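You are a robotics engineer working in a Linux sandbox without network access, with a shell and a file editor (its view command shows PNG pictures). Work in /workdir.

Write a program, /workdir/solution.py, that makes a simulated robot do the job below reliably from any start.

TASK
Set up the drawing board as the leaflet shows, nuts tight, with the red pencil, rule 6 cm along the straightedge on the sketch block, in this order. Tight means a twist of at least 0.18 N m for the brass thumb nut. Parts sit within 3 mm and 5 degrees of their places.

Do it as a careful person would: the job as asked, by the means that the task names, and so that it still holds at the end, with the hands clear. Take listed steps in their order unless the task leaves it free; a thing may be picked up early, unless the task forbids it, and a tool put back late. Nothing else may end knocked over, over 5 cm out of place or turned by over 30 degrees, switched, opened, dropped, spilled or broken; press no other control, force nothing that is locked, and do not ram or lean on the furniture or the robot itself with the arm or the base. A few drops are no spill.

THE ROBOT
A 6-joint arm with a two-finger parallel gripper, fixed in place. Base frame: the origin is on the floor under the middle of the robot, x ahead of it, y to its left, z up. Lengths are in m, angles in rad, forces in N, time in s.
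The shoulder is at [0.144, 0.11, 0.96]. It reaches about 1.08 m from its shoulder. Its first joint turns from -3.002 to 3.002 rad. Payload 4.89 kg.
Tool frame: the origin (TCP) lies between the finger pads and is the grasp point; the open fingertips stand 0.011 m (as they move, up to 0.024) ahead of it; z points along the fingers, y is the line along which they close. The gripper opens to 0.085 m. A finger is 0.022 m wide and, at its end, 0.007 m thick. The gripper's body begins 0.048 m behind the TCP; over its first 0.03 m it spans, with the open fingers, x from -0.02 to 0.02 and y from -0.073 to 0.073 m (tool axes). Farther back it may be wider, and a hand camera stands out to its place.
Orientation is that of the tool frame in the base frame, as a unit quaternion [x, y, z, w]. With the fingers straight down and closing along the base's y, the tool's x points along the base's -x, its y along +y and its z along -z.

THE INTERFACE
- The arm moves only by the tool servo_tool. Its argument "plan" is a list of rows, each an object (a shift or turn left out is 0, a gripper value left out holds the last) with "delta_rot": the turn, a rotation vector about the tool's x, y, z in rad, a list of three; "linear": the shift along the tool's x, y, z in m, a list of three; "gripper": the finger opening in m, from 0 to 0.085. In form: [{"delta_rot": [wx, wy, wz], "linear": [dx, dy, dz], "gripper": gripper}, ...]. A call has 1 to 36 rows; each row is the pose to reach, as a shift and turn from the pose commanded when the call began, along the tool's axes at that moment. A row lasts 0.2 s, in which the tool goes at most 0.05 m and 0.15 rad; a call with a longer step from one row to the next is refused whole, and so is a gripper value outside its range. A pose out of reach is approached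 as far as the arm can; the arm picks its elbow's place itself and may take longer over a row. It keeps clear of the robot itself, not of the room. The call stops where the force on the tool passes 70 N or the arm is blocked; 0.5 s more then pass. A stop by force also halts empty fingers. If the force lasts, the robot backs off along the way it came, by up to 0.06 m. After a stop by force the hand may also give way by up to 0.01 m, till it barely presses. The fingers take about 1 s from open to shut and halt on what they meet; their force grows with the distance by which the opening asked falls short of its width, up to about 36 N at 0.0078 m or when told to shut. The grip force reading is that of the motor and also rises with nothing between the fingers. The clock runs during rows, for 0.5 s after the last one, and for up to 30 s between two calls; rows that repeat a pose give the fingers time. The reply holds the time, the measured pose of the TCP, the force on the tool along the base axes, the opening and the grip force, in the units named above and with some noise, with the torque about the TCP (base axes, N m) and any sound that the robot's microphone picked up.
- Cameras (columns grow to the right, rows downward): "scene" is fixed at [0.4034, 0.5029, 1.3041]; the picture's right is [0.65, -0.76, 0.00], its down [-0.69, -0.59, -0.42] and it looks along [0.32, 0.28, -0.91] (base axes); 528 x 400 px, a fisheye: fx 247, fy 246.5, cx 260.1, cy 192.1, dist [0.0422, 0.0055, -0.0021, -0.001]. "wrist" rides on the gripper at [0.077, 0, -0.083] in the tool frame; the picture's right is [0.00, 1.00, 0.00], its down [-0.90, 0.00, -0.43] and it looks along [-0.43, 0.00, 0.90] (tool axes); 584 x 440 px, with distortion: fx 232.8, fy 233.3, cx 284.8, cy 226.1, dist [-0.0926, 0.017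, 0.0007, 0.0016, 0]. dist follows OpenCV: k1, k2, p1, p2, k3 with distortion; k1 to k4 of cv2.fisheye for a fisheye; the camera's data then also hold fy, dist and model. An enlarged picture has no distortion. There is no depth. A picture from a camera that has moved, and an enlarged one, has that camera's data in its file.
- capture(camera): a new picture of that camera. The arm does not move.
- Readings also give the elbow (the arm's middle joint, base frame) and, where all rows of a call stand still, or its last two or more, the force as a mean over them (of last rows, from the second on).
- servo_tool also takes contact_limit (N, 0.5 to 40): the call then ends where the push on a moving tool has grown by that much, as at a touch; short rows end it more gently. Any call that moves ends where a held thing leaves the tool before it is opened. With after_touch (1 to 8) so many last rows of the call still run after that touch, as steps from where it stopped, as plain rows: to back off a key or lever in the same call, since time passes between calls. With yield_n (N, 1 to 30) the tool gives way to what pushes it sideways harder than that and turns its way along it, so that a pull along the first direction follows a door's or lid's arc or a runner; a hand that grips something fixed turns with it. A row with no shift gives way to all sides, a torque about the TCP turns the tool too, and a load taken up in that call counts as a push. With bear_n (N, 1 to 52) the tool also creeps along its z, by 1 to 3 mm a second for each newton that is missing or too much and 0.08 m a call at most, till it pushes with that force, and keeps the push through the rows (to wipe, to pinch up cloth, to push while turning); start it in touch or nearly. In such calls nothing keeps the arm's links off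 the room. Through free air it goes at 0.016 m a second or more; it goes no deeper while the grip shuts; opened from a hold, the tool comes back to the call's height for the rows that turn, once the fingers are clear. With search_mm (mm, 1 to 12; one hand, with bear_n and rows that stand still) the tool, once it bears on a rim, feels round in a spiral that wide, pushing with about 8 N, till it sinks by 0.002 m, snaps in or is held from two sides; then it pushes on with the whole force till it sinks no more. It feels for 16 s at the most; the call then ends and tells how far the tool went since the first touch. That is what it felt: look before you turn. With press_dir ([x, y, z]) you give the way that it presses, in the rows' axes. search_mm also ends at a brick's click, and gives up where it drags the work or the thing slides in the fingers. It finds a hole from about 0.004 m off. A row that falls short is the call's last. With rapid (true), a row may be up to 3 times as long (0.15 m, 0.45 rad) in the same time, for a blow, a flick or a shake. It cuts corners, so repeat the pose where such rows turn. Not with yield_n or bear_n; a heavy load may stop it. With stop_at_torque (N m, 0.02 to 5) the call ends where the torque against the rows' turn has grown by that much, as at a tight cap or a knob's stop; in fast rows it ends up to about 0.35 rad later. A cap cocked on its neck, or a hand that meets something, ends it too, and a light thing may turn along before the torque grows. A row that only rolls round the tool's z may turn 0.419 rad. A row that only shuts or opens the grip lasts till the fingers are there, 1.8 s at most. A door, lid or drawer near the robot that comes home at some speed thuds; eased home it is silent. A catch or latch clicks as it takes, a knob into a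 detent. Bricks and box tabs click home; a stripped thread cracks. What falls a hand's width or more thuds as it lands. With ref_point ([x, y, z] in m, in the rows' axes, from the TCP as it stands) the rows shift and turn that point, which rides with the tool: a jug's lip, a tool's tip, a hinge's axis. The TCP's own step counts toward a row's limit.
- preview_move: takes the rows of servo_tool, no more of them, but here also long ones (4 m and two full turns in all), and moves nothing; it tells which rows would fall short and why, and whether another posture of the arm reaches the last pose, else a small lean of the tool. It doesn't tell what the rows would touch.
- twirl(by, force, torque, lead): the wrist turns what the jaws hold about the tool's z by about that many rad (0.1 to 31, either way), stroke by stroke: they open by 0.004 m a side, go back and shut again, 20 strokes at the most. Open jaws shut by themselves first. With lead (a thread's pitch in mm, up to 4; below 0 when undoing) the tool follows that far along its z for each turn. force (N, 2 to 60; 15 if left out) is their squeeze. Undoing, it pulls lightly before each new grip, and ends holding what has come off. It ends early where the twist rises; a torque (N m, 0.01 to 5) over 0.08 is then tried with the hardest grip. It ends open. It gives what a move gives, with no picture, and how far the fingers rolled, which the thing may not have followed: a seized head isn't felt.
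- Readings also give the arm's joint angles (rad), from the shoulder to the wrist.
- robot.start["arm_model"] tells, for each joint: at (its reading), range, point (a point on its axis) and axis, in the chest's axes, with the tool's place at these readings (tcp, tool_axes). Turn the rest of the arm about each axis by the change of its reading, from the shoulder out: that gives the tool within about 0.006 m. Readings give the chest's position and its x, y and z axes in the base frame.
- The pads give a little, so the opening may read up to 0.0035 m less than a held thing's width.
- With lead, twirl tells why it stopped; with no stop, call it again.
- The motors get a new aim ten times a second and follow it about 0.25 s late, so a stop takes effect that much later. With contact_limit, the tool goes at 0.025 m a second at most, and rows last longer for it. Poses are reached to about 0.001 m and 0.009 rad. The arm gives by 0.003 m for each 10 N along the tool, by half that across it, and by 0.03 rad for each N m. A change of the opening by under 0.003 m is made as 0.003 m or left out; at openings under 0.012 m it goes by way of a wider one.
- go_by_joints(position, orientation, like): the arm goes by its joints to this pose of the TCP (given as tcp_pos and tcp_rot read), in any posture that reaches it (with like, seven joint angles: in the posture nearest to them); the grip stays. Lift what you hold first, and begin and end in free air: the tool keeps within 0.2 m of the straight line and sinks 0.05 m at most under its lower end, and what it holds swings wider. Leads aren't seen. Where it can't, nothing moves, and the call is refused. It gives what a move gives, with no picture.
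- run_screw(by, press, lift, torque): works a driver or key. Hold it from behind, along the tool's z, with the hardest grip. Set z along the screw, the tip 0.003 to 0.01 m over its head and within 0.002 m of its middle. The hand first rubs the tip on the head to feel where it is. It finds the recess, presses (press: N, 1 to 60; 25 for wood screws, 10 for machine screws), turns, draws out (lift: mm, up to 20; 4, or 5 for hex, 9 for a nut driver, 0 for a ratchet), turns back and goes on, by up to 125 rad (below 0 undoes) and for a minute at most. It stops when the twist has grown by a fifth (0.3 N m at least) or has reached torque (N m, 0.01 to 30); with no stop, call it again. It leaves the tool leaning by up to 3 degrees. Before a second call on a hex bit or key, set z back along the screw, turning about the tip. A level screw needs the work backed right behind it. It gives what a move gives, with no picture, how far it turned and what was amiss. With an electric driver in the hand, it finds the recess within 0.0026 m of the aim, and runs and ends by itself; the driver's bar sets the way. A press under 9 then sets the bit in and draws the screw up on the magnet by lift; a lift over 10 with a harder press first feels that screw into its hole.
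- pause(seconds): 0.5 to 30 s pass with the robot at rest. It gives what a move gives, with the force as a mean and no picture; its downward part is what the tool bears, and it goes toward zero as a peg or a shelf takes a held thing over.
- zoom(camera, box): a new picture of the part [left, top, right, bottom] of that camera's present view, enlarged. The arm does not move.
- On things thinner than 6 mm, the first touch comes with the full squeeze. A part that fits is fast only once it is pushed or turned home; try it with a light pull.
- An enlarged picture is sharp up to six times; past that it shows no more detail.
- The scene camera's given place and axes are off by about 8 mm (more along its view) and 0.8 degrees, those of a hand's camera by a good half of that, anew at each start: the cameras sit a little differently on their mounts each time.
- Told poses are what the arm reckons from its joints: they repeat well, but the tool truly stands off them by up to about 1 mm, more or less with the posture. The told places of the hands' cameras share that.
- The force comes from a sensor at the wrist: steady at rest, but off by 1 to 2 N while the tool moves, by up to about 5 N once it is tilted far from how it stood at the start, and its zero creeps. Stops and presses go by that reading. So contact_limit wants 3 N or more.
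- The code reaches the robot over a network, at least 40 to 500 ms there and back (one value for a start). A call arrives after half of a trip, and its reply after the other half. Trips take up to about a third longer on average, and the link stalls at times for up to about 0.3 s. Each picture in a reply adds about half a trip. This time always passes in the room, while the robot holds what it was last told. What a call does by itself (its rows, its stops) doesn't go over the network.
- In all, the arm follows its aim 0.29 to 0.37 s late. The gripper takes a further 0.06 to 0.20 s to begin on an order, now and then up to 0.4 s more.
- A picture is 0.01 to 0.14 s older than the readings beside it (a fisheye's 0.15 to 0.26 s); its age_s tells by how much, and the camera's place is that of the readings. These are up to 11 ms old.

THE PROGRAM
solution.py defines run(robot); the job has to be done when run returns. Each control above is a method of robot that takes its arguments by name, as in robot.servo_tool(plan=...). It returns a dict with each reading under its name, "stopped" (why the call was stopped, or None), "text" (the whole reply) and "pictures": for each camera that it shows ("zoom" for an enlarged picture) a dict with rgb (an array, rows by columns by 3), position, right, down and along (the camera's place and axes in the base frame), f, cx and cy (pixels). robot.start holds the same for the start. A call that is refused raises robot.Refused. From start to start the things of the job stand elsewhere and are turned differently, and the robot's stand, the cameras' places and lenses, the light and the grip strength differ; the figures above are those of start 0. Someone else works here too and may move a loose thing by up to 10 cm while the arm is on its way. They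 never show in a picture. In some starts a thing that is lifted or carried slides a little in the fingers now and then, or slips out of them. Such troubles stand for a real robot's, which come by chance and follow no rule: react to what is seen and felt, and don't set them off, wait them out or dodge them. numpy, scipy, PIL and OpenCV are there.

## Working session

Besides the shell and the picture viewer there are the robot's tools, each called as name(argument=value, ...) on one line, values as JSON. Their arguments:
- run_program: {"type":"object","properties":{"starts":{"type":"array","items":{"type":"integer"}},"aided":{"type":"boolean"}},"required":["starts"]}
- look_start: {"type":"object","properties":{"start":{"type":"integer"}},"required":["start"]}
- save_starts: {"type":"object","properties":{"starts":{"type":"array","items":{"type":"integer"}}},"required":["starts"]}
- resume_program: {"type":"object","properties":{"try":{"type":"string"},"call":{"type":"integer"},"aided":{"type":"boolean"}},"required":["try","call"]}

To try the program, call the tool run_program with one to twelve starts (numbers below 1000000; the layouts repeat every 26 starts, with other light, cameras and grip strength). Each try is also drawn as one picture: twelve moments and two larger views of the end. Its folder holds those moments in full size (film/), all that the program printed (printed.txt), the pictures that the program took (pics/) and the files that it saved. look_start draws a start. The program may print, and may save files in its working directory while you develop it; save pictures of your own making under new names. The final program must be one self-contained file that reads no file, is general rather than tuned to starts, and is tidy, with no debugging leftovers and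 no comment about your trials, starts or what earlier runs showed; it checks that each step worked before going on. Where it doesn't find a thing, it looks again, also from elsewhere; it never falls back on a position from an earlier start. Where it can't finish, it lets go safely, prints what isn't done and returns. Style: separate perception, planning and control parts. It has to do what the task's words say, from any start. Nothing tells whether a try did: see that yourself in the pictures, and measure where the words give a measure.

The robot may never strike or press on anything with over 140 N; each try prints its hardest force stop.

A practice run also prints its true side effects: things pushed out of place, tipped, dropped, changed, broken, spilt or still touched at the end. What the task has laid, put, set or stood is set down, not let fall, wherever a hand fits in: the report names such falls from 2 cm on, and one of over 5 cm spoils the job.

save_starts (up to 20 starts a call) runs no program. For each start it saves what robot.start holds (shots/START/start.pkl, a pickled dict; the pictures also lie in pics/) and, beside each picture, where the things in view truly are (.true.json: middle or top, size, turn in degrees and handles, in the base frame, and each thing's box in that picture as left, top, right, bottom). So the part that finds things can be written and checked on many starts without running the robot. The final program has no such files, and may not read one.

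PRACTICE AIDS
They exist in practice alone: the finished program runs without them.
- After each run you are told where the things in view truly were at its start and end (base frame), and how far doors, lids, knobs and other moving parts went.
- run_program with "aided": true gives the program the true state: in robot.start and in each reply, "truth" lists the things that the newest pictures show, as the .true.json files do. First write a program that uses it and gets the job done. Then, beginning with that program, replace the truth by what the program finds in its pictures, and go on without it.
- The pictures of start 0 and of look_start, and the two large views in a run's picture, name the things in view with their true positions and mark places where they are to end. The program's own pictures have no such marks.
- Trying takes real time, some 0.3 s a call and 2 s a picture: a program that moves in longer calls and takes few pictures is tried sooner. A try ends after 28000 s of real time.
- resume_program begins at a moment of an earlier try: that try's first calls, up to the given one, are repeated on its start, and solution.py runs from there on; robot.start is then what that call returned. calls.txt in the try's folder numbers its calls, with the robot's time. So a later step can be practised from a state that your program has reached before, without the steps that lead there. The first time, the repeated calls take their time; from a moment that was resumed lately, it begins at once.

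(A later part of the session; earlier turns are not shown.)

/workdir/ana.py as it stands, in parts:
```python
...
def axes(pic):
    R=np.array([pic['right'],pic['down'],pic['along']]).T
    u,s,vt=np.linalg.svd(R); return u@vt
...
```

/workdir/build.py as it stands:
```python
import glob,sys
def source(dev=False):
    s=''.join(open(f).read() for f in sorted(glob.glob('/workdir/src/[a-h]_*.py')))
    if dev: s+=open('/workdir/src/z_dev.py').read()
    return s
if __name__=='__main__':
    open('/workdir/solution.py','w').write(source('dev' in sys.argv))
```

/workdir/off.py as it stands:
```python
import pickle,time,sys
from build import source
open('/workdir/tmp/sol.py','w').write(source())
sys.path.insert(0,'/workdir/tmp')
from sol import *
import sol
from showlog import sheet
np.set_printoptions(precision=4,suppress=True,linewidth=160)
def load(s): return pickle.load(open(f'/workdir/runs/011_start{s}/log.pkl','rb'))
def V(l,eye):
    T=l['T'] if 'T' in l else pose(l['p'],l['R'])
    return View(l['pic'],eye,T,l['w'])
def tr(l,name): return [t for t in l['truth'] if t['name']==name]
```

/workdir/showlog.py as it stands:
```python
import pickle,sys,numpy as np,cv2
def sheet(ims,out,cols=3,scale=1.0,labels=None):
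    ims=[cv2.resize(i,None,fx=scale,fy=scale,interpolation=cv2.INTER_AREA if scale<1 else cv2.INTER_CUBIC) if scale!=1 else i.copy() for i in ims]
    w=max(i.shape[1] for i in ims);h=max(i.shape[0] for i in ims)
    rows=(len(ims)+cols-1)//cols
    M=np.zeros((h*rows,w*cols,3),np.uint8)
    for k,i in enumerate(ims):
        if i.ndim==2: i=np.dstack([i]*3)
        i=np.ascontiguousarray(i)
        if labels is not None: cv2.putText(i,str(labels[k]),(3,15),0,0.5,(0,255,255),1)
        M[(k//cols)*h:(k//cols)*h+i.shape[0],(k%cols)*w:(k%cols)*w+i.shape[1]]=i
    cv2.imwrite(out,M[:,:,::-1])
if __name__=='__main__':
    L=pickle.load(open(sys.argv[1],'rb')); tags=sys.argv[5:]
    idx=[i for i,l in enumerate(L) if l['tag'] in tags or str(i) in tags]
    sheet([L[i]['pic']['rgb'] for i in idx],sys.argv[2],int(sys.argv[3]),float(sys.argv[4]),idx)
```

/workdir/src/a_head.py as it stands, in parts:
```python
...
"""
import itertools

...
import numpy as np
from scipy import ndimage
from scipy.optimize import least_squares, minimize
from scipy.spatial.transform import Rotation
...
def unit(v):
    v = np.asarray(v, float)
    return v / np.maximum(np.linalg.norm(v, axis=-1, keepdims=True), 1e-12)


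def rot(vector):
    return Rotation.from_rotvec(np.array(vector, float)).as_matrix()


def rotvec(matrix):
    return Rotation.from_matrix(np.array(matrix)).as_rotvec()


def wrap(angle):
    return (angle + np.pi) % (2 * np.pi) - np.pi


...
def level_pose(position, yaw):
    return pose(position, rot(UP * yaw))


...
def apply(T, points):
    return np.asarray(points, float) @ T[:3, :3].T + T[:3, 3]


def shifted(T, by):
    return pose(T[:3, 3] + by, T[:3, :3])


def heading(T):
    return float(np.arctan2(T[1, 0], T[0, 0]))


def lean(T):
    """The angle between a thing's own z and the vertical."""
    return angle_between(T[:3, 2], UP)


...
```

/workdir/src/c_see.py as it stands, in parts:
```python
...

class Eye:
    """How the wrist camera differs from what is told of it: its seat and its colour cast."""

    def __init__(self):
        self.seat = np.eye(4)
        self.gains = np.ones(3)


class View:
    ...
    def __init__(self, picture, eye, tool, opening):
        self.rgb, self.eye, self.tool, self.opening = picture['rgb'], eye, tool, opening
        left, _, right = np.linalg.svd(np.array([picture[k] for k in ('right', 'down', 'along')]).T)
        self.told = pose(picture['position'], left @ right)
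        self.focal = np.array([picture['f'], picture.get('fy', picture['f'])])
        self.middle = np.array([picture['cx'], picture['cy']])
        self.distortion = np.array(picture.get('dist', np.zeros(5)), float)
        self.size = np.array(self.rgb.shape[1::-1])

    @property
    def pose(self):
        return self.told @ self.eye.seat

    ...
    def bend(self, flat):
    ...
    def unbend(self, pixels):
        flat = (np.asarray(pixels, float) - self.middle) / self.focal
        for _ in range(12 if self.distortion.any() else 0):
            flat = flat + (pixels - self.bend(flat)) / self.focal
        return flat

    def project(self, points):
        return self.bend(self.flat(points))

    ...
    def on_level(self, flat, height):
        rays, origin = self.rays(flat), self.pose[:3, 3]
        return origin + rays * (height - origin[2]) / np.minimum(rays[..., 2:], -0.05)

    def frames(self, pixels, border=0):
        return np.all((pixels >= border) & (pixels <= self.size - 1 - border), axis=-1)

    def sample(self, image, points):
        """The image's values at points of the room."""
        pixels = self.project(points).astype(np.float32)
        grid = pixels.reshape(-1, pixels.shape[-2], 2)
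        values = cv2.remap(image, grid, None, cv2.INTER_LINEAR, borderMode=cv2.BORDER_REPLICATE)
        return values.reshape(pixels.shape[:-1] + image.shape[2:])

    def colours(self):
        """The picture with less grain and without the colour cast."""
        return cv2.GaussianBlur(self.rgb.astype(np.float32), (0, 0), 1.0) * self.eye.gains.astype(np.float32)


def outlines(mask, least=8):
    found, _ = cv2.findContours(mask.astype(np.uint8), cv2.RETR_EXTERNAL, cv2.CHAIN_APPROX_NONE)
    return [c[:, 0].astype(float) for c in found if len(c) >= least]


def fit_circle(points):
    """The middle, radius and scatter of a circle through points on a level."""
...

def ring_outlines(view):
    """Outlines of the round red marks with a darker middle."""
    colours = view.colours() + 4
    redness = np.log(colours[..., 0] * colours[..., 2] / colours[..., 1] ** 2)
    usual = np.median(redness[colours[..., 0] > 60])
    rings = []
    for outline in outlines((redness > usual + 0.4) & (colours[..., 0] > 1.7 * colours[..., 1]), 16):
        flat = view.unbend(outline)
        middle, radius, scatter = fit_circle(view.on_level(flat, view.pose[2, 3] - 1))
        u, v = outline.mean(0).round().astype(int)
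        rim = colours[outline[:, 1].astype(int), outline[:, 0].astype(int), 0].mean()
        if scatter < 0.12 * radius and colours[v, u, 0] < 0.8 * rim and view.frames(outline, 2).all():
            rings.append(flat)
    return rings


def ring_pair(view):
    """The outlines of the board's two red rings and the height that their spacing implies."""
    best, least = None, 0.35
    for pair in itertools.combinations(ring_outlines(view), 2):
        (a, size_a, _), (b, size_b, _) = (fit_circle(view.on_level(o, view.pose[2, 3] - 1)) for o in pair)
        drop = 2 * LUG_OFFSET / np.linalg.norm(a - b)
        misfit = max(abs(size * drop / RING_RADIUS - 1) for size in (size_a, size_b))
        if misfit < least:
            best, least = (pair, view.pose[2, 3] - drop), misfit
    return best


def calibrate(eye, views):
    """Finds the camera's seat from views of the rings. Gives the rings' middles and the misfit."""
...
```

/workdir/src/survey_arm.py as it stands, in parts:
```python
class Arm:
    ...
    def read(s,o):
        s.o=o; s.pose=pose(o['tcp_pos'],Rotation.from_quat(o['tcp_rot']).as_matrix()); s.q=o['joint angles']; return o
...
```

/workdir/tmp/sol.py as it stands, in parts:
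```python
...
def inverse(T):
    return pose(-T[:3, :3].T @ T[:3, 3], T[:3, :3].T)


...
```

View /workdir/tmp/a.png

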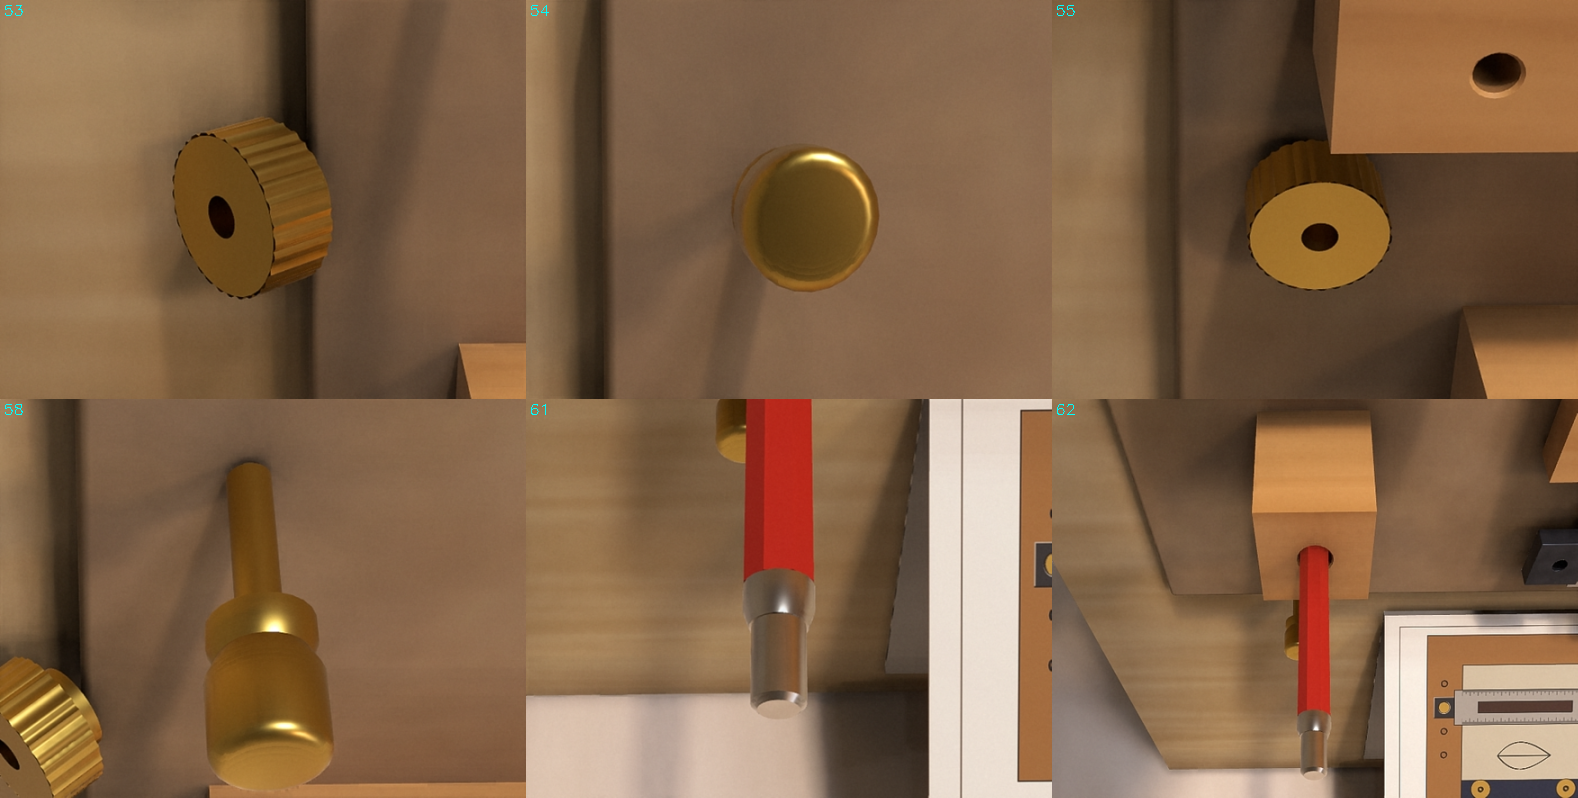

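```bash
cd /workdir && sed -i 's/^from scipy import ndimage$/from scipy import ndimage/; s/^from scipy.optimize import least_squares, minimize$/from scipy.optimize import least_squares\nfrom scipy.spatial import ConvexHull/' src/a_head.py && cat > src/b_kit.py <<'E'


# ======================================================================================
# Shapes of the kit and of the hand
# ======================================================================================

def box(x, y, z):
    return np.array(list(itertools.product(x, y, z)), float)


def plus_minus(half, middle=0.0):
    return middle - half, middle + half


def turned(*profile, at=(0, 0), sides=32):
    """Corners of a round body, from pairs of height and radius."""
    angles = np.arange(sides) * 2 * np.pi / sides
    return np.array([(at[0] + r * np.cos(a), at[1] + r * np.sin(a), z) for z, r in profile for a in angles])


class Piece:
    """A convex body of one colour."""

    def __init__(self, corners, colour=None):
        self.corners, self.colour = corners, colour
        self.low, self.high = corners.min(0), corners.max(0)

    @functools.cached_property
    def planes(self):
        return np.unique(ConvexHull(self.corners).equations.round(6), axis=0)

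    def distance(self, points):
        """How far points lie outside; never too much, and below zero within."""
        return (points @ self.planes[:, :3].T + self.planes[:, 3]).max(-1)

    def skin(self, spacing):
        """Points all over the surface."""
        points = []
        for a, b, c in self.corners[ConvexHull(self.corners).simplices]:
            n = int(max(np.linalg.norm(e) for e in (a - b, b - c, c - a)) / spacing) + 1
            i, j = np.array([(i, j) for i in range(n + 1) for j in range(n + 1 - i)]).T / n
            points.append(a + np.outer(i, b - a) + np.outer(j, c - a))
        points = np.vstack([self.corners] + points)
        _, first = np.unique((points / spacing).round(), axis=0, return_index=True)
        return points[np.union1d(first, np.arange(len(self.corners)))]


class Shape:
    """A kind of thing. The first piece is the one by which it is found.

    A round thing has its axis along z; a flat one is long in y and gripped across x.
    width: what the fingers read on it; face: where the pads can bear, as a box in its middle
    plane; holds: pairs of a point to grip at and how far the fingertips pass it.
    """

    def __init__(self, name, pieces, is_round=False, width=None, face=None, holds=()):
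        self.name, self.pieces, self.is_round, self.width, self.holds = name, pieces, is_round, width, holds
        self.corners = np.vstack([piece.corners for piece in pieces])
        self.middle = (pieces[0].low + pieces[0].high) / 2
        if face is not None:
            self.face = box([0], *(np.arange(low, high + 1e-6, 0.001) for low, high in face))

    @functools.cached_property
    def skin(self):
        return np.vstack([piece.skin(0.008) for piece in self.pieces])


LUG_OFFSET, RING_RADIUS = 0.103, 0.0093
STUD_X, STUD_OFFSET, STUD_HEIGHT = 0.105, 0.055, 0.027
BOARD_HEIGHT, MAT_HEIGHT, PAPER_HEIGHT, SPINE_HEIGHT, LUG_HEIGHT = 0.020, 0.009, 0.005, 0.016, 0.010
PLATE_HALF_WIDTH, PIN_LENGTH, HOLDER_X, HOLDER_HEIGHT = 0.022, 0.024, 0.098, 0.055
SIDES = (1, -1)

BOARD = Shape('drawing board', [
    *(Piece(turned((-0.0001, RING_RADIUS), (0.0001, RING_RADIUS), at=(0, s * LUG_OFFSET)), 'red') for s in SIDES),
    *(Piece(turned((0, 0.003), (STUD_HEIGHT - 0.001, 0.003), (STUD_HEIGHT, 0.002), at=(STUD_X, s * STUD_OFFSET),
                   sides=16), 'brass') for s in SIDES),
    Piece(box((-0.09, 0.13), plus_minus(0.125), (-BOARD_HEIGHT, 0)))])

BLOCK = Shape('sketch block', [
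    Piece(box(plus_minus(0.012), plus_minus(0.08), (0, SPINE_HEIGHT)), 'blue'),
    Piece(box((-0.158, -0.012), plus_minus(0.08), (0, PAPER_HEIGHT)), 'white')],
    width=0.024, face=(plus_minus(0.08), (0.006, SPINE_HEIGHT)),
    holds=[((0, y, 0.012), bite) for y in (0, 0.03, -0.03, 0.06, -0.06) for bite in (0.0045, 0, -0.005)])

STRAIGHTEDGE = Shape('straightedge', [
    Piece(box(plus_minus(0.007), plus_minus(0.06), (0.003, 0.02)), 'warm'),
    Piece(box(plus_minus(PLATE_HALF_WIDTH), plus_minus(0.09), (0, 0.003)), 'grey'),
    *(Piece(box(plus_minus(0.013), plus_minus(0.013, s * LUG_OFFSET), (0, LUG_HEIGHT)), 'grey') for s in SIDES)],
    width=0.014, face=(plus_minus(0.06), (0.004, 0.02)),
    holds=[((0, y, 0.012), bite) for y in (0, 0.03, -0.03) for bite in (0.006, 0.001, -0.004)])

NUT = Shape('thumb nut', [
    Piece(turned((0.003, 0.0129), (0.015, 0.0129)), 'brass'),
    Piece(turned((0, 0.008), (0.003, 0.008)), 'brass')],
    is_round=True, width=0.026, face=((0, 0), (0.003, 0.015)),
    holds=[((0, 0, 0.009), bite) for bite in (0.005, 0.008, 0.002)])

PEG = Shape('peg', [
    Piece(turned((PIN_LENGTH, 0.0075), (0.0435, 0.0073), (0.045, 0.006)), 'brass'),
    Piece(turned((0, 0.003), (PIN_LENGTH, 0.003), sides=16), 'brass')],
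    is_round=True, width=0.015, face=((0, 0), (PIN_LENGTH, 0.044)),
    holds=[((0, 0, z), bite) for z in (0.037, 0.031) for bite in (0.008, 0.003, -0.002)])

PENCIL = Shape('red pencil', [
    Piece(turned((0.012, 0.0052), (0.122, 0.0052), sides=12), 'red'),
    Piece(turned((0, 0.0003), (0.012, 0.005), sides=12)),
    Piece(turned((0.122, 0.005), (0.145, 0.004), sides=12))],
    is_round=True, width=0.011, face=((0, 0), (0.02, 0.12)),
    holds=[((0, 0, 0.102), 0.019), ((0, 0, 0.11), 0.019), ((0, 0, 0.085), 0.008), ((0, 0, 0.075), -0.004)])

KIT = Shape('kit board', [
    Piece(box(plus_minus(0.014), plus_minus(0.055), (0, 0.028)), 'beech'),
    Piece(box(plus_minus(0.02, HOLDER_X), plus_minus(0.02), (0, HOLDER_HEIGHT)), 'beech'),
    Piece(box((-0.14, 0.18), (-0.08, 0.58), (-MAT_HEIGHT, 0))),
    *(Piece(box(plus_minus(0.027, 0.142), plus_minus(0.006, 0.22 + s * 0.072), (0, 0.008))) for s in SIDES)])


def fingertip(opening):
    """How far the fingertips stand ahead of the TCP."""
    return np.sqrt(0.0567 ** 2 - (opening / 2 - 0.0055) ** 2) - 0.0325


def finger_pieces(opening):
    tip, gap = fingertip(opening), opening / 2
    pieces = []
    for s in SIDES:
        def slab(half, inner, outer, z):
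            return box(plus_minus(half), (s * inner, s * outer), [z])
        knuckle = slab(0.019, gap + 0.003, gap + 0.033, tip - 0.048)
        pieces += [Piece(np.vstack([slab(0.011, gap, gap + 0.008, tip), slab(0.011, gap, gap + 0.014, tip - 0.02),
                                    slab(0.011, gap, gap + 0.014, tip - 0.038)])),
                   Piece(np.vstack([slab(0.019, gap + 0.005, gap + 0.022, tip - 0.032), knuckle])),
                   Piece(np.vstack([knuckle, slab(0.019, 0.005, 0.07, -0.06), slab(0.019, 0.005, 0.07, -0.078)]))]
    return pieces


HAND_BODY = [Piece(box(plus_minus(0.02), plus_minus(0.04), (-0.08, -0.048))),
             Piece(turned((-0.066, 0.03), (-0.09, 0.04), (-0.15, 0.042), (-0.29, 0.06), sides=12)),
             Piece(box((-0.057, 0), plus_minus(0.02), (-0.12, -0.073))),
             Piece(box((0.03, 0.103), plus_minus(0.03), (-0.125, -0.074)))]
E
sed -i 's/^import itertools$/import functools\nimport itertools/' src/a_head.py
python3 - <<'E'
s=open('/workdir/src/c_see.py').read()
a=s.index("    def colours(self):"); b=s.index("def outlines(")
s=s[:a]+'''    @functools.cached_property
    def smooth(self):
        return cv2.GaussianBlur(self.rgb.astype(np.float32), (0, 0), 1.0)

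    def shade(self, colour):
        """A map that is above zero where the picture has this colour."""
        key = colour, tuple(self.eye.gains)
        if key not in self.shades:
            r, g, b = np.moveaxis(np.log((self.smooth + 3) * self.eye.gains.astype(np.float32)), -1, 0)
            self.shades[key] = COLOURS[colour](r, g, b).astype(np.float32)
        return self.shades[key]

    @functools.cached_property
    def fingers(self):
        """For each pixel, how far off the hand is there at the most."""
        depth = np.full(self.rgb.shape[:2], np.inf, np.float32)
        for piece in finger_pieces(self.opening) + HAND_BODY[:1]:
            corners = apply(self.tool, piece.corners)
            flat = self.flat(corners)
            loop = flat[cv2.convexHull(flat.astype(np.float32), returnPoints=False)[:, 0]]
            loop = np.linspace(loop, np.roll(loop, -1, 0), 8, endpoint=False, axis=1).reshape(-1, 2)
            cv2.fillPoly(depth, [self.bend(loop).round().astype(np.int32)], 0.0)
        return depth

    def shows(self, pixels):
        """Whether these pixels are in the picture and free of the hand."""
        u, v = np.clip(pixels.round().astype(int), 0, self.size - 1).T
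        return self.frames(pixels, 3) & ~self.fingers[v, u]


def read_at(image, pixels):
    return cv2.remap(image, pixels.astype(np.float32), None, cv2.INTER_LINEAR, borderMode=cv2.BORDER_REPLICATE)


'''+s[b:]
s=s.replace('''        """For each pixel, how far off the hand is there at the most."""
        depth = np.full(self.rgb.shape[:2], np.inf, np.float32)
''','''        """The pixels that the hand covers."""
        covered = np.zeros(self.rgb.shape[:2], np.uint8)
''').replace('''            corners = apply(self.tool, piece.corners)
            flat = self.flat(corners)
''','''            flat = self.flat(apply(self.tool, piece.corners))
''').replace('''cv2.fillPoly(depth, [self.bend(loop).round().astype(np.int32)], 0.0)
        return depth''','''cv2.fillPoly(covered, [self.bend(loop).round().astype(np.int32)], 1)
        return covered > 0''')
a=s.index("    def sample(self"); b=s.index("    @functools.cached_property\n    def smooth")
s=s[:a]+s[b:]
s=s.replace('''        self.size = np.array(self.rgb.shape[1::-1])
''','''        self.size = np.array(self.rgb.shape[1::-1])
        self.shades = {}
''')
s=s.replace('''class Eye:''','''BEECH = np.exp([0.28, 0, -0.42])
COLOURS = {
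    'brass': lambda r, g, b: 2 * g - r - b - 0.40,
    'red': lambda r, g, b: np.minimum(r - g - 0.45, r + b - 2 * g - 0.15),
    'blue': lambda r, g, b: b - r - 0.15,
    'grey': lambda r, g, b: b - r + 0.22,
    'warm': lambda r, g, b: r - b - 0.30,
    'white': lambda r, g, b: np.minimum(b - r + 0.2, g - np.percentile(g, 95) + 0.6),
    'beech': lambda r, g, b: r - b - 0.57,
}


class Eye:''')
a=s.index("def ring_outlines"); b=s.index("def ring_pair")
s=s[:a]+'''def ring_outlines(view):
    """Outlines of the round red marks on wood."""
    wood = ndimage.binary_closing(view.shade('beech') > 0, iterations=2)
    rings = []
    for outline in outlines(view.shade('red') > 0, 12):
        flat = view.unbend(outline)
        _, radius, scatter = fit_circle(view.on_level(flat, view.pose[2, 3] - 1))
        around = 1.6 * outline - 0.6 * outline.mean(0)
        if scatter < 0.16 * radius and view.frames(outline, 2).all():
            if read_at(wood.astype(np.float32), around[None]).mean() > 0.7:
                rings.append(flat)
    return rings


'''+s[b:]
s+='''

def balance(eye, views, board):
    """Takes the colour cast from the bare middle of the board."""
    spots = apply(board, box(np.linspace(-0.06, 0.06, 8), np.linspace(-0.07, 0.07, 8), [0]))
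    colour = np.median(np.vstack([read_at(view.smooth, view.project(spots)[None])[0] for view in views]), 0) + 3
    eye.gains = BEECH * colour[1] / colour


def silhouette(view, pieces, at, spacing=5):
    """Points on the outline that pieces of one colour would have, and its normals in the picture."""
    loops = []
    for piece in pieces:
        corners = apply(at, piece.corners)
        flat = view.flat(corners)
        order = cv2.convexHull(flat.astype(np.float32), returnPoints=False)[:, 0]
        edges = np.roll(flat[order], -1, 0) - flat[order]
        loops.append((corners[order], flat[order], edges, unit(edges[:, ::-1] * (1, -1))))
    points, normals = [], []
    for k, (corners, _, edges, outward) in enumerate(loops):
        ends = np.r_[0, np.cumsum(np.linalg.norm(edges, axis=1) + 1e-9)]
        count = int(np.clip(ends[-1] * view.focal[0] / spacing, 12, 160))
        index = np.interp((np.arange(count) + 0.5) * ends[-1] / count, ends, np.arange(len(ends)))
        edge, part = index.astype(int), (index % 1)[:, None]
        on_loop = corners[edge] * (1 - part) + corners[(edge + 1) % len(corners)] * part
        beyond = view.flat(on_loop) + outward[edge] / view.focal[0]
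        free = np.ones(count, bool)
        for _, flat, _, other in loops[:k] + loops[k + 1:]:
            free &= (beyond @ other.T - (flat * other).sum(1)).max(1) > 0
        points.append(on_loop[free])
        normals.append(outward[edge][free])
    return np.vstack(points), np.vstack(normals)


def edge_offsets(view, colour, pixels, normals, reach):
    """How many pixels along each normal the colour ends; not a number where it does not."""
    steps = np.linspace(-1, 1, 25) * reach[:, None]
    shade = read_at(view.shade(colour), pixels[:, None] + steps[..., None] * normals[:, None])
    inner, outer = shade[:, :-1], shade[:, 1:]
    crossings = steps[:, :-1] + np.diff(steps) * inner / np.maximum(inner - outer, 1e-6)
    crossings[(inner <= 0) | (outer > 0)] = 1e4
    offsets = crossings[np.arange(len(pixels)), np.abs(crossings).argmin(1)]
    found = offsets < 1e3
    steps = np.where(found, offsets, 0)[:, None] + np.arange(-3.5, 4)
    profile = read_at(view.smooth, pixels[:, None] + steps[..., None] * normals[:, None])
    slope = (np.diff(profile, axis=1) ** 2).sum(2) + 1e-3
    return np.where(found, offsets + slope @ np.arange(-3, 4) / slope.sum(1), np.nan)


def outline_gaps(views, shape, at, reach):
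    """For points of a shape's outlines: the point, its outward direction, the gap to the edge seen, a pixel's size."""
    rows = [np.zeros((0, 8))]
    for view, colour in itertools.product(views, dict.fromkeys(p.colour for p in shape.pieces if p.colour)):
        points, normals = silhouette(view, [p for p in shape.pieces if p.colour == colour], at)
        flat = view.flat(points)
        pixels = view.bend(flat)
        shown = view.shows(pixels)
        if not shown.any():
            continue
        points, normals, flat, pixels = points[shown], normals[shown], flat[shown], pixels[shown]
        outward = np.c_[normals, -(normals * flat).sum(1)] @ view.pose[:3, :3].T
        outward = unit(outward)
        pixel = 1e-4 / np.maximum(((view.project(points + 1e-4 * outward) - pixels) * normals).sum(1), 1e-3)
        offsets = edge_offsets(view, colour, pixels, normals, np.maximum(reach / pixel, 3))
        rows.append(np.c_[points, outward, offsets * pixel, pixel])
    rows = np.vstack(rows)
    return rows[:, :3], rows[:, 3:6], rows[:, 6], rows[:, 7]


def fit(views, shape, guess, reach=0.006, shift=0.02, turn=0.5, axes=np.eye(3)):
    """Moves a shape till its outlines lie on the edges seen. Gives its pose and the share that does.

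    shift and turn tell how far the guess may be off, along and about the given axes.
    """
    at = guess.copy()
    doubt = np.r_[np.broadcast_to(shift, 3), np.broadcast_to(turn, 3)]
    into = np.kron(np.eye(2), axes.T) / doubt[:, None]
    for stage in np.repeat(np.geomspace(reach, 0.0008, 4), 3):
        points, outward, gaps, pixel = outline_gaps(views, shape, at, stage)
        seen = np.isfinite(gaps)
        if seen.sum() < 6:
            return at, 0.0
        points, outward, gaps, pixel = points[seen], outward[seen], gaps[seen], pixel[seen]
        middle = apply(at, shape.middle)
        weights = 1 / (0.0008 + pixel) / (1 + (gaps / (0.5 * stage + 0.5 * pixel)) ** 2)
        slopes = np.c_[outward, np.cross(points - middle, outward)] * weights[:, None]
        gone = np.r_[middle - apply(guess, shape.middle), rotvec(at[:3, :3] @ guess[:3, :3].T)]
        step = np.linalg.lstsq(np.vstack([slopes, into]), np.r_[gaps * weights, -into @ gone], rcond=None)[0]
        at = pose(middle + step[:3], rot(step[3:])) @ shifted(at, -middle)
    return at, support(views, shape, at)


def support(views, shape, at):
    """The share of a shape's outlines that lies on edges of its colours."""
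    _, _, gaps, pixel = outline_gaps(views, shape, at, 0.001)
    return float(np.sum(np.abs(gaps) < 0.0004 + 0.7 * pixel) / max(len(gaps), 12))
'''
open('/workdir/src/c_see.py','w').write(s)
E
cat >> off.py <<'E'
def setup(L):
    eye=Eye(); vs=[V(l,eye) for l in L if l['tag']=='cal']; B,sc=calibrate(eye,vs); B=level_pose(B[:3,3],wrap(2*heading(B))/2); balance(eye,vs,B)
    return eye,B
def draw(v,items,hand=False,crop=None,scale=1):
    im=cv2.resize(v.rgb,None,fx=scale,fy=scale,interpolation=cv2.INTER_CUBIC) if scale!=1 else v.rgb.copy()
    im=np.clip(im*1.3,0,255).astype(np.uint8)
    for shape,at in items:
        for col in dict.fromkeys(p.colour for p in shape.pieces):
            P,N=silhouette(v,[p for p in shape.pieces if p.colour==col],at,3)
            for u in (v.project(P)+0.5)*scale-0.5:
                if abs(u).max()<5000: cv2.circle(im,tuple((u*8).round().astype(int).tolist()),4,(0,255,0) if col else (0,200,255),-1,cv2.LINE_8,3)
    if hand:
        m=cv2.resize(v.fingers.astype(np.uint8),im.shape[1::-1],interpolation=cv2.INTER_NEAREST); cv2.drawContours(im,cv2.findContours(m,cv2.RETR_LIST,cv2.CHAIN_APPROX_NONE)[0],-1,(255,0,255),1)
    return im
E
cat > t4.py <<'E'
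from off import *
L=pickle.load(open('runs/004_start0/log.pkl','rb')); eye,B=setup(L); print(B[:3,3],eye.gains)
vs=lambda *i:[V(L[k],eye) for k in i]
for t in L[52]['truth']+L[60]['truth']: print(t['name'],t['centre'],t.get('yaw'),t.get('tilt'))
ims=[]
def T(name,k,i=52): return tr(L[i],name)[k]
for k in range(2):
    t=T('brass thumb nut',k); 
    for idx in [(53,57),(55,59)]:
        best=max((fit(vs(*idx),NUT,pose(t['centre'],rot(r))@pose([0,0,-.0075])) for r in [(0,0,0),(0.6,0,0)]),key=lambda r:r[1])
        if best[1]>0.3: print('nut',best[0][:3,3],np.degrees(lean(best[0])),best[1]); ims+=[draw(v,[(NUT,best[0])]) for v in vs(*idx)]
for t in tr(L[52],'brass peg'):
    t0=time.time(); best=fit(vs(54,58),PEG,pose(np.array(t['centre'])-[0,0,0.0225])); print('peg',best[0][:3,3],np.degrees(lean(best[0])),best[1],time.time()-t0)
    if best[1]>0.3: ims+=[draw(v,[(PEG,best[0])]) for v in vs(54,58)]
t=T('red pencil',0,60); v=vs(52,56,60,61,62); best=fit(v,PENCIL,pose(np.array(t['centre'])-[0,0,0.0725])); print('pen',best[0][:3,3],np.degrees(lean(best[0])),best[1])
k=fit(v,KIT,shifted(B,[0.035,-0.22,-0.02])); print('kit',k[0][:3,3]-B[:3,3],rotvec(k[0][:3,:3]),k[1])
ims+=[draw(x,[(PENCIL,best[0]),(KIT,k[0])],True) for x in vs(62,52,56)]
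sheet(ims,'tmp/a.png',3,0.9)
E
python3 t4.py
```

```text
[0.5946 0.3908 0.7593] [0.9258 1.     1.0752]
sketch block [0.687, 0.658, 0.747] -117.0 0
steel straightedge [0.772, 0.39, 0.757] -90.0 0
brass peg [0.814, 0.16, 0.752] 96.0 0
brass peg [0.529, 0.113, 0.761] 155.0 0
brass thumb nut [0.589, 0.083, 0.742] -173.0 50
brass thumb nut [0.675, 0.116, 0.746] -171.0 0
red pencil [0.728, 0.17, 0.815] -90.0 2
beech drawing board [0.615, 0.39, 0.762] -90.0 0
ruling kit board [0.65, 0.42, 0.762] -90.0 0
sketch block [0.687, 0.658, 0.747] -117.0 0
steel straightedge [0.772, 0.39, 0.757] -90.0 0
brass peg [0.814, 0.16, 0.752] 96.0 0
brass peg [0.529, 0.113, 0.761] 155.0 0
brass thumb nut [0.589, 0.083, 0.742] -173.0 50
brass thumb nut [0.675, 0.116, 0.746] -171.0 0
red pencil [0.728, 0.17, 0.815] -90.0 2
beech drawing board [0.615, 0.39, 0.762] -90.0 0
ruling kit board [0.65, 0.42, 0.762] -90.0 0
drawing board leaflet [0.928, 0.42, 0.863] -90.0 0
nut [0.5892 0.0893 0.7367] 52.33251628244916 0.75
nut [0.5944 0.0899 0.733 ] 53.73397817219826 0.4888888888888889
nut [0.6779 0.1227 0.7453] 53.857868458470165 0.625
nut [0.6756 0.117  0.7387] 4.223578118158442 0.6373626373626373
peg [0.814  0.16   0.7295] 0.0 0.0 0.005664348602294922
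peg [0.5307 0.1143 0.7389] 2.14863343547378 0.697508896797153 0.07421660423278809
pen [0.728  0.1709 0.7391] 0.6565387622208886 0.5514705882352942
kit [ 0.0339 -0.2199 -0.0195] [-0.0118 -0.0254 -0.0223] 0.4381720430107527
```

View /workdir/tmp/a.png

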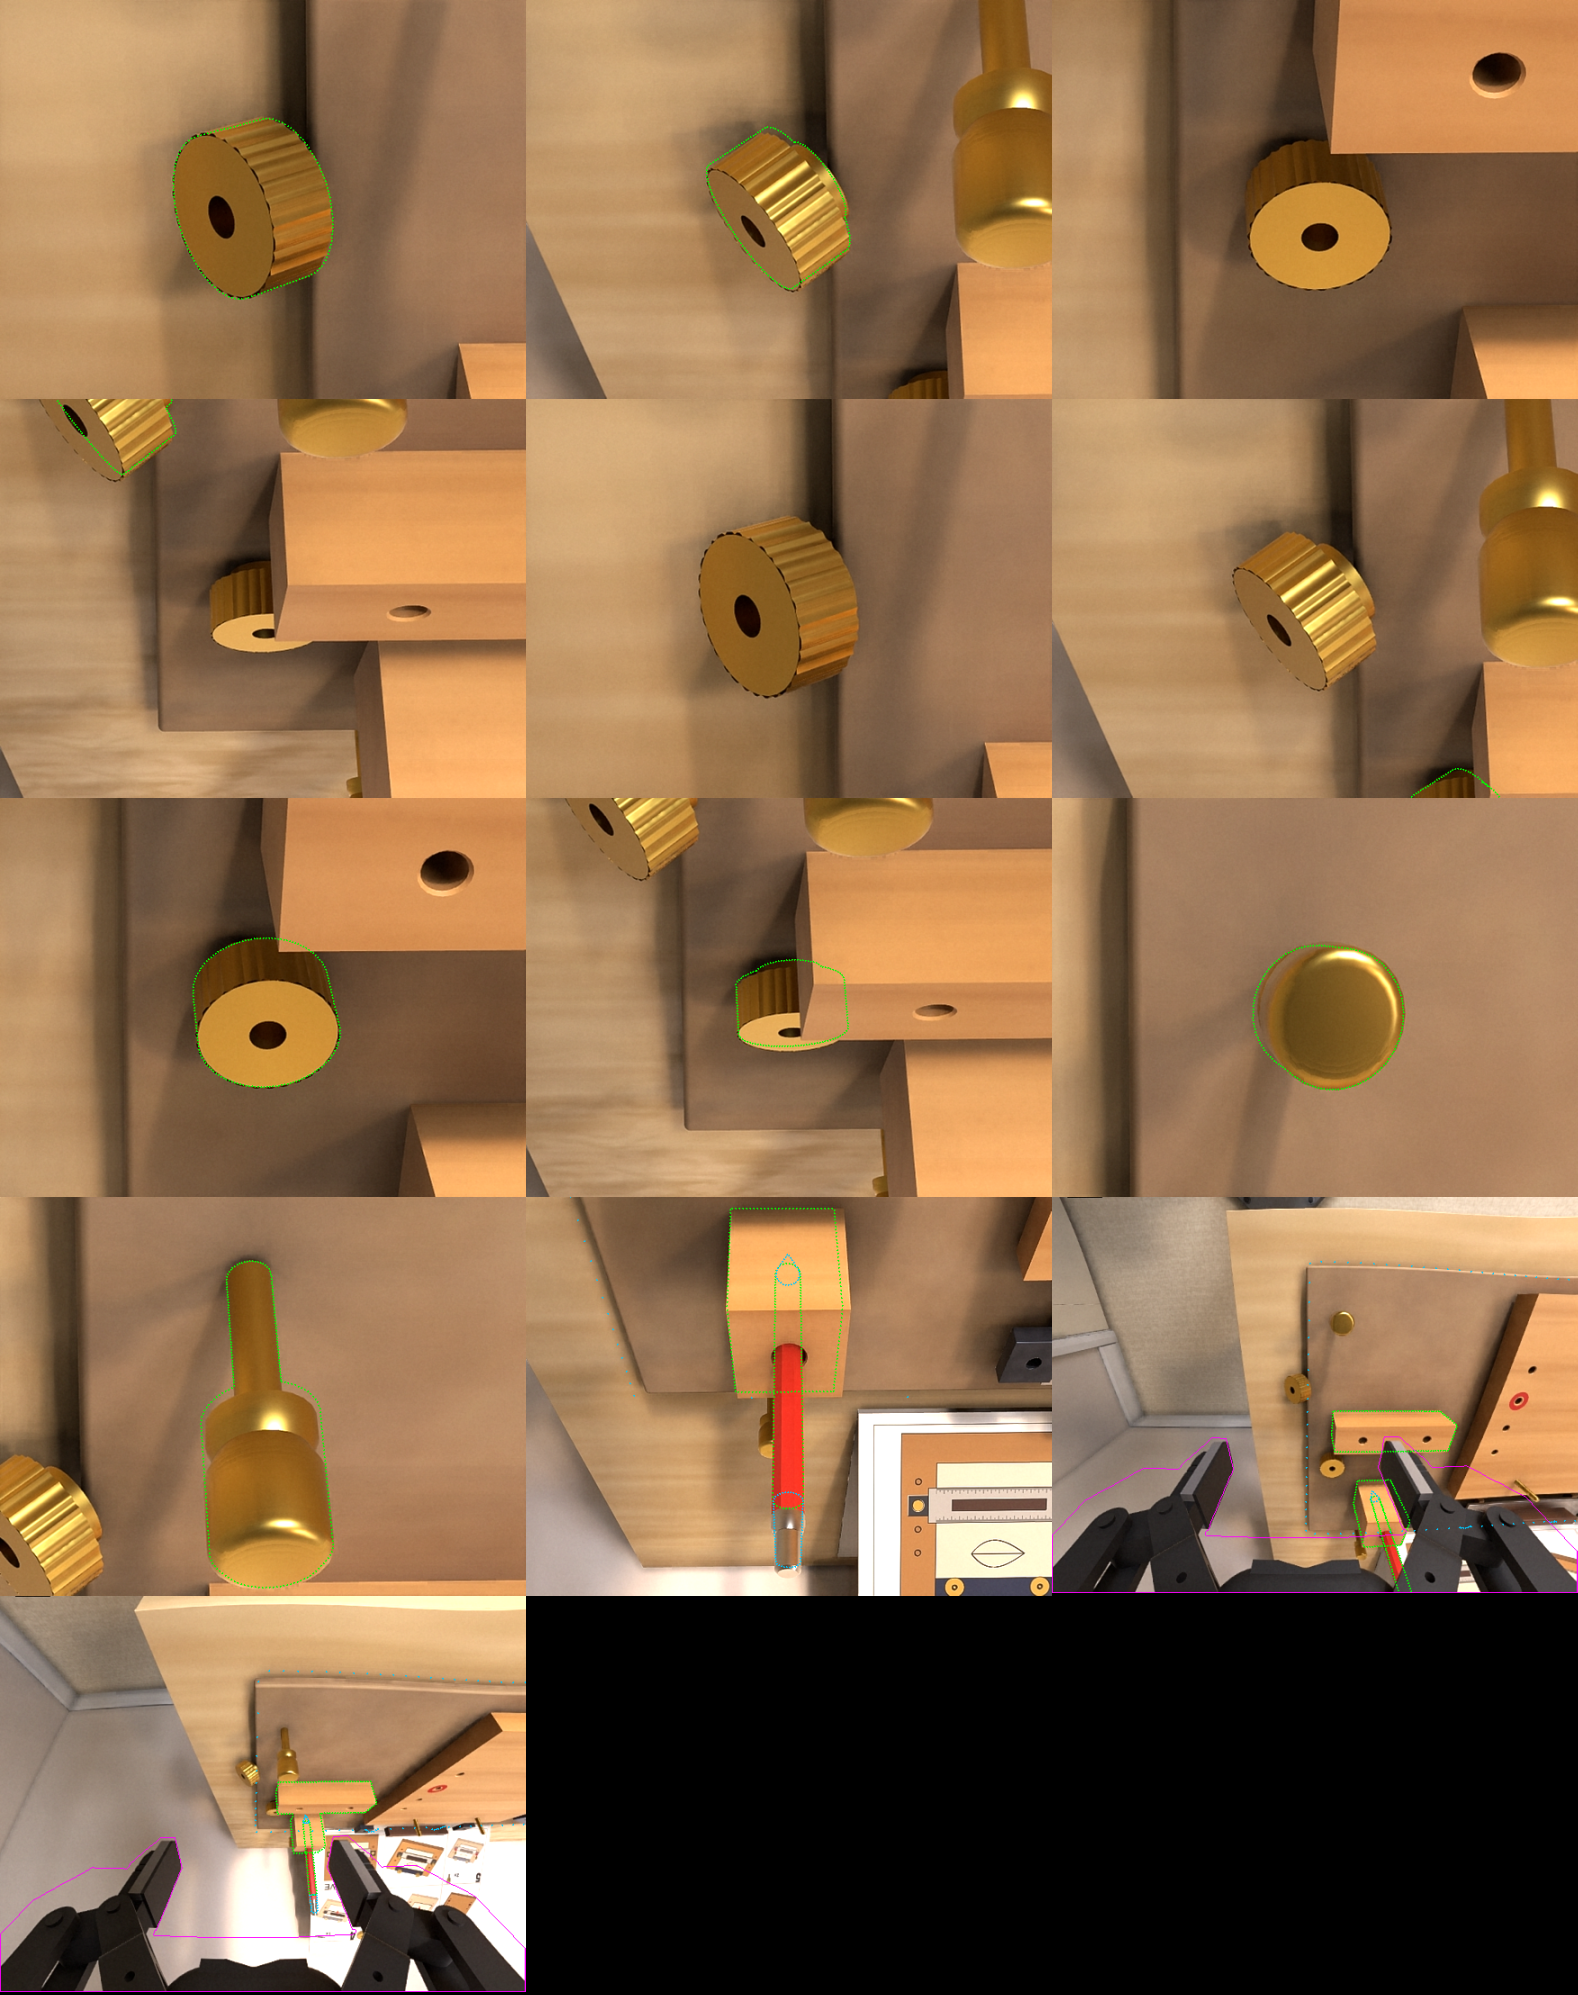

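```bash
cd /workdir && cat > t5.py <<'E'
from off import *
from scipy.optimize import minimize
def dims(make,x0,cases,names,**kw):
    x=np.array(x0,float)
    for it in range(4):
        sh=make(x); poses=[fit(v,sh,g,**kw) for v,g in cases]; cases=[(v,p[0]) for (v,g),p in zip(cases,poses)]
        # linearised joint step
        A=[];b=[]
        for (v,g),p in zip(cases,poses):
            if p[1]<0.3: continue
            P,N,gp,px=outline_gaps(v,sh,g,0.002); ok=np.isfinite(gp); P,N,gp=P[ok],N[ok],gp[ok]
            w=1/(1+(gp/0.0006)**2)
            loc=apply(inverse(g),P); Nl=N@g[:3,:3]
            J=[]
            C0=np.vstack([q.corners for q in sh.pieces])
            # piece of each point
            k=np.argmin([abs(q.distance(loc)) for q in sh.pieces],0)
            def sup(s): return np.choose(k,[(Nl@q.corners.T).max(1) for q in s.pieces])
            s0=sup(sh)
            for j in range(len(x)):
                y=x.copy(); y[j]+=1e-5; J.append((sup(make(y))-s0)/1e-5)
            J=np.array(J).T*w[:,None]; Jp=np.c_[N,np.cross(P-P.mean(0),N)]*w[:,None]
            Q=lambda M:M-Jp@np.linalg.lstsq(Jp,M,rcond=1e-4)[0]
            A.append(Q(J)); b.append(Q(gp*w))
        A=np.vstack(A); b=np.concatenate(b)
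        x+=np.linalg.solve(A.T@A+0.5*np.eye(len(x)),A.T@b)
    print(dict(zip(names,(x*1000).round(2).tolist())),'support',np.round([p[1] for p in poses],2))
    return cases
if __name__=='__main__':
  nuts=[];pegs=[];pens=[];kits=[];ses=[];blks=[];Bs=[]
  for s in range(1,13):
    L=load(s); eye,B=setup(L); Z=[V(l,eye) for l in L if l['tag']=='partz']; W=[V(l,eye) for l in L if l['tag']=='parts']; Bs.append(B)
    T=[t for l in L for t in l['truth']]
    def uniq(n): return list({tuple(t['centre']):t for t in T if t['name']==n}.values())
    def near(c): return [v for v in Z if np.linalg.norm(v.project(np.array(c))-v.size/2)<90]
    for t in uniq('brass thumb nut'):
        c=np.array(t['centre']); v=near(c)
        g=max((fit(v,NUT,pose(c,rot(r))@pose([0,0,-.0075])) for r in [(0,0,0),(0.6,0,0),(0,-0.4,0)]),key=lambda r:r[1])[0]; nuts.append((v,g))
    for t in uniq('brass peg'):
        c=np.array(t['centre']); pegs.append((near(c),pose(c-[0,0,0.0225])))
    pens.append((Z+W,pose(np.array(uniq('red pencil')[0]['centre'])-[0,0,0.0725])))
    kits.append((Z+W,shifted(B,[0.035,-0.22,-0.02])))
  c=dims(lambda x:Shape('n',[Piece(turned((x[1],x[0]),(0.015,x[0])),'brass'),Piece(turned((0,x[2]),(x[1],x[2])),'brass')]),[.0129,.004,.008],nuts,['r','z0','rc'])
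  print([(round(g[2,3],4),round(np.degrees(lean(g)),1)) for v,g in c])
  c=dims(lambda x:Shape('n',[Piece(turned((x[1],x[0]),(x[4],x[2]),(0.045,x[3])),'brass'),Piece(turned((x[6],x[5]),(x[1],x[5])),'brass')]),[.007,.026,.0075,.006,0.043,0.003,0],pegs,['rf','z0','rh','rt','z1','rp','zp'])
  print([(round(g[2,3],4),round(np.degrees(lean(g)),1)) for v,g in c])
  c=dims(lambda x:Shape('n',[Piece(turned((0.012,x[0]),(0.122,x[0]),sides=12),'red')]),[.0052],pens,['r'])
  print([(round(g[2,3],4),round(np.degrees(lean(g)),1)) for v,g in c])
  c=dims(lambda x:Shape('n',[Piece(box(plus_minus(x[0]),plus_minus(x[1]),(0,x[2])),'beech'),Piece(box(plus_minus(x[3],x[4]),plus_minus(x[5]),(0,x[6])),'beech')]),[.014,.055,.028,.022,.098,.022,.055],kits,'rx ry rz hx hc hy hz'.split())
  print(np.array([np.r_[g[:3,3]-B[:3,3],rotvec(g[:3,:3])] for (v,g),B in zip(c,Bs)]))
E
python3 t5.py
```

```text
{'r': 12.57, 'z0': 3.36, 'rc': 8.39} support [0.87 0.82 0.74 0.64 0.77 0.89 0.76 0.76 0.77 0.88 0.82 0.9  0.93 0.9  0.64 0.94 0.79 0.86 0.69 0.63 0.88 0.86 0.78 0.81]
[(np.float64(0.7413), np.float64(2.0)), (np.float64(0.7422), np.float64(4.6)), (np.float64(0.7408), np.float64(0.4)), (np.float64(0.7412), np.float64(1.7)), (np.float64(0.7387), np.float64(50.1)), (np.float64(0.7349), np.float64(17.6)), (np.float64(0.7408), np.float64(2.9)), (np.float64(0.74), np.float64(0.8)), (np.float64(0.7409), np.float64(1.4)), (np.float64(0.7404), np.float64(0.2)), (np.float64(0.7399), np.float64(2.9)), (np.float64(0.7401), np.float64(0.8)), (np.float64(0.7352), np.float64(16.5)), (np.float64(0.7378), np.float64(43.5)), (np.float64(0.7412), np.float64(8.3)), (np.float64(0.7416), np.float64(1.5)), (np.float64(0.7414), np.float64(3.4)), (np.float64(0.7411), np.float64(1.9)), (np.float64(0.7331), np.float64(14.5)),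 (np.float64(0.7423), np.float64(4.6)), (np.float64(0.741), np.float64(6.8)), (np.float64(0.7404), np.float64(1.6)), (np.float64(0.7385), np.float64(42.6)), (np.float64(0.7421), np.float64(3.2))]
{'rf': 6.78, 'z0': 25.03, 'rh': 7.24, 'rt': 6.52, 'z1': 43.65, 'rp': 2.78, 'zp': 1.37} support [0.87 0.89 0.89 0.87 0.83 0.76 0.73 0.87 0.64 0.79 0.81 0.81 0.84 0.75 0.82 0.89 0.85 0.97 0.69 0.76 0.89 0.88 0.77 0.76]
[(np.float64(0.732), np.float64(0.9)), (np.float64(0.7409), np.float64(0.2)), (np.float64(0.7401), np.float64(0.6)), (np.float64(0.7401), np.float64(0.4)), (np.float64(0.7403), np.float64(0.7)), (np.float64(0.7399), np.float64(0.6)), (np.float64(0.7399), np.float64(0.2)), (np.float64(0.7397), np.float64(0.1)), (np.float64(0.7396), np.float64(0.4)), (np.float64(0.7405), np.float64(0.4)), (np.float64(0.7395), np.float64(0.6)), (np.float64(0.7395), np.float64(0.4)), (np.float64(0.7402), np.float64(0.3)), (np.float64(0.7412), np.float64(0.4)), (np.float64(0.7409), np.float64(0.8)), (np.float64(0.7414), np.float64(0.4)), (np.float64(0.7407), np.float64(0.3)), (np.float64(0.7406), np.float64(0.5)), (np.float64(0.741), np.float64(0.4)), (np.float64(0.7306), np.float64(1.1)), (np.float64(0.7402), np.float64(0.2)), (np.float64(0.7403), np.float64(0.4)), (np.float64(0.7412), np.float64(0.8)), (np.float64(0.7413), np.float64(0.8))]
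{'r': 5.5} support [0.51 0.42 0.68 0.49 0.52 0.45 0.52 0.34 0.45 0.54 0.63 0.35]
[(np.float64(0.7385), np.float64(1.5)), (np.float64(0.7393), np.float64(1.4)), (np.float64(0.7331), np.float64(1.7)), (np.float64(0.7362), np.float64(1.5)), (np.float64(0.7372), np.float64(1.6)), (np.float64(0.7335), np.float64(1.6)), (np.float64(0.7331), np.float64(1.4)), (np.float64(0.7373), np.float64(1.8)), (np.float64(0.7396), np.float64(1.6)), (np.float64(0.7361), np.float64(1.8)), (np.float64(0.7367), np.float64(1.5)), (np.float64(0.7391), np.float64(1.6))]
{'rx': 15.02, 'ry': 54.85, 'rz': 27.66, 'hx': 21.95, 'hc': 99.58, 'hy': 22.0, 'hz': 54.9} support [0.87 0.8  0.87 0.78 0.88 0.88 0.84 0.79 0.82 0.73 0.86 0.64]
[[ 0.0349 -0.22   -0.0184 -0.0008  0.0026  0.0016]
 [ 0.0352 -0.2198 -0.0189 -0.0016 -0.0013 -0.0022]
 [ 0.0349 -0.2198 -0.0187 -0.0026 -0.0009 -0.0023]
 [ 0.0353 -0.2199 -0.0188  0.0019  0.0035 -0.0029]
 [ 0.0351 -0.22   -0.0188  0.0066  0.0008 -0.0074]
 [ 0.0349 -0.2198 -0.0191 -0.0061 -0.0023 -0.0031]
 [ 0.0351 -0.2198 -0.0184  0.0032  0.0029 -0.0019]
 [ 0.0351 -0.22   -0.0184  0.0027 -0.0017 -0.0025]
 [ 0.0353 -0.2201 -0.0189 -0.0022 -0.0026  0.0021]
 [ 0.0354 -0.2204 -0.019  -0.0116 -0.008   0.0046]
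 [ 0.0351 -0.2197 -0.0184 -0.0084  0.0019 -0.0021]
 [ 0.0348 -0.2196 -0.0183 -0.0015  0.0054  0.0002]]
```

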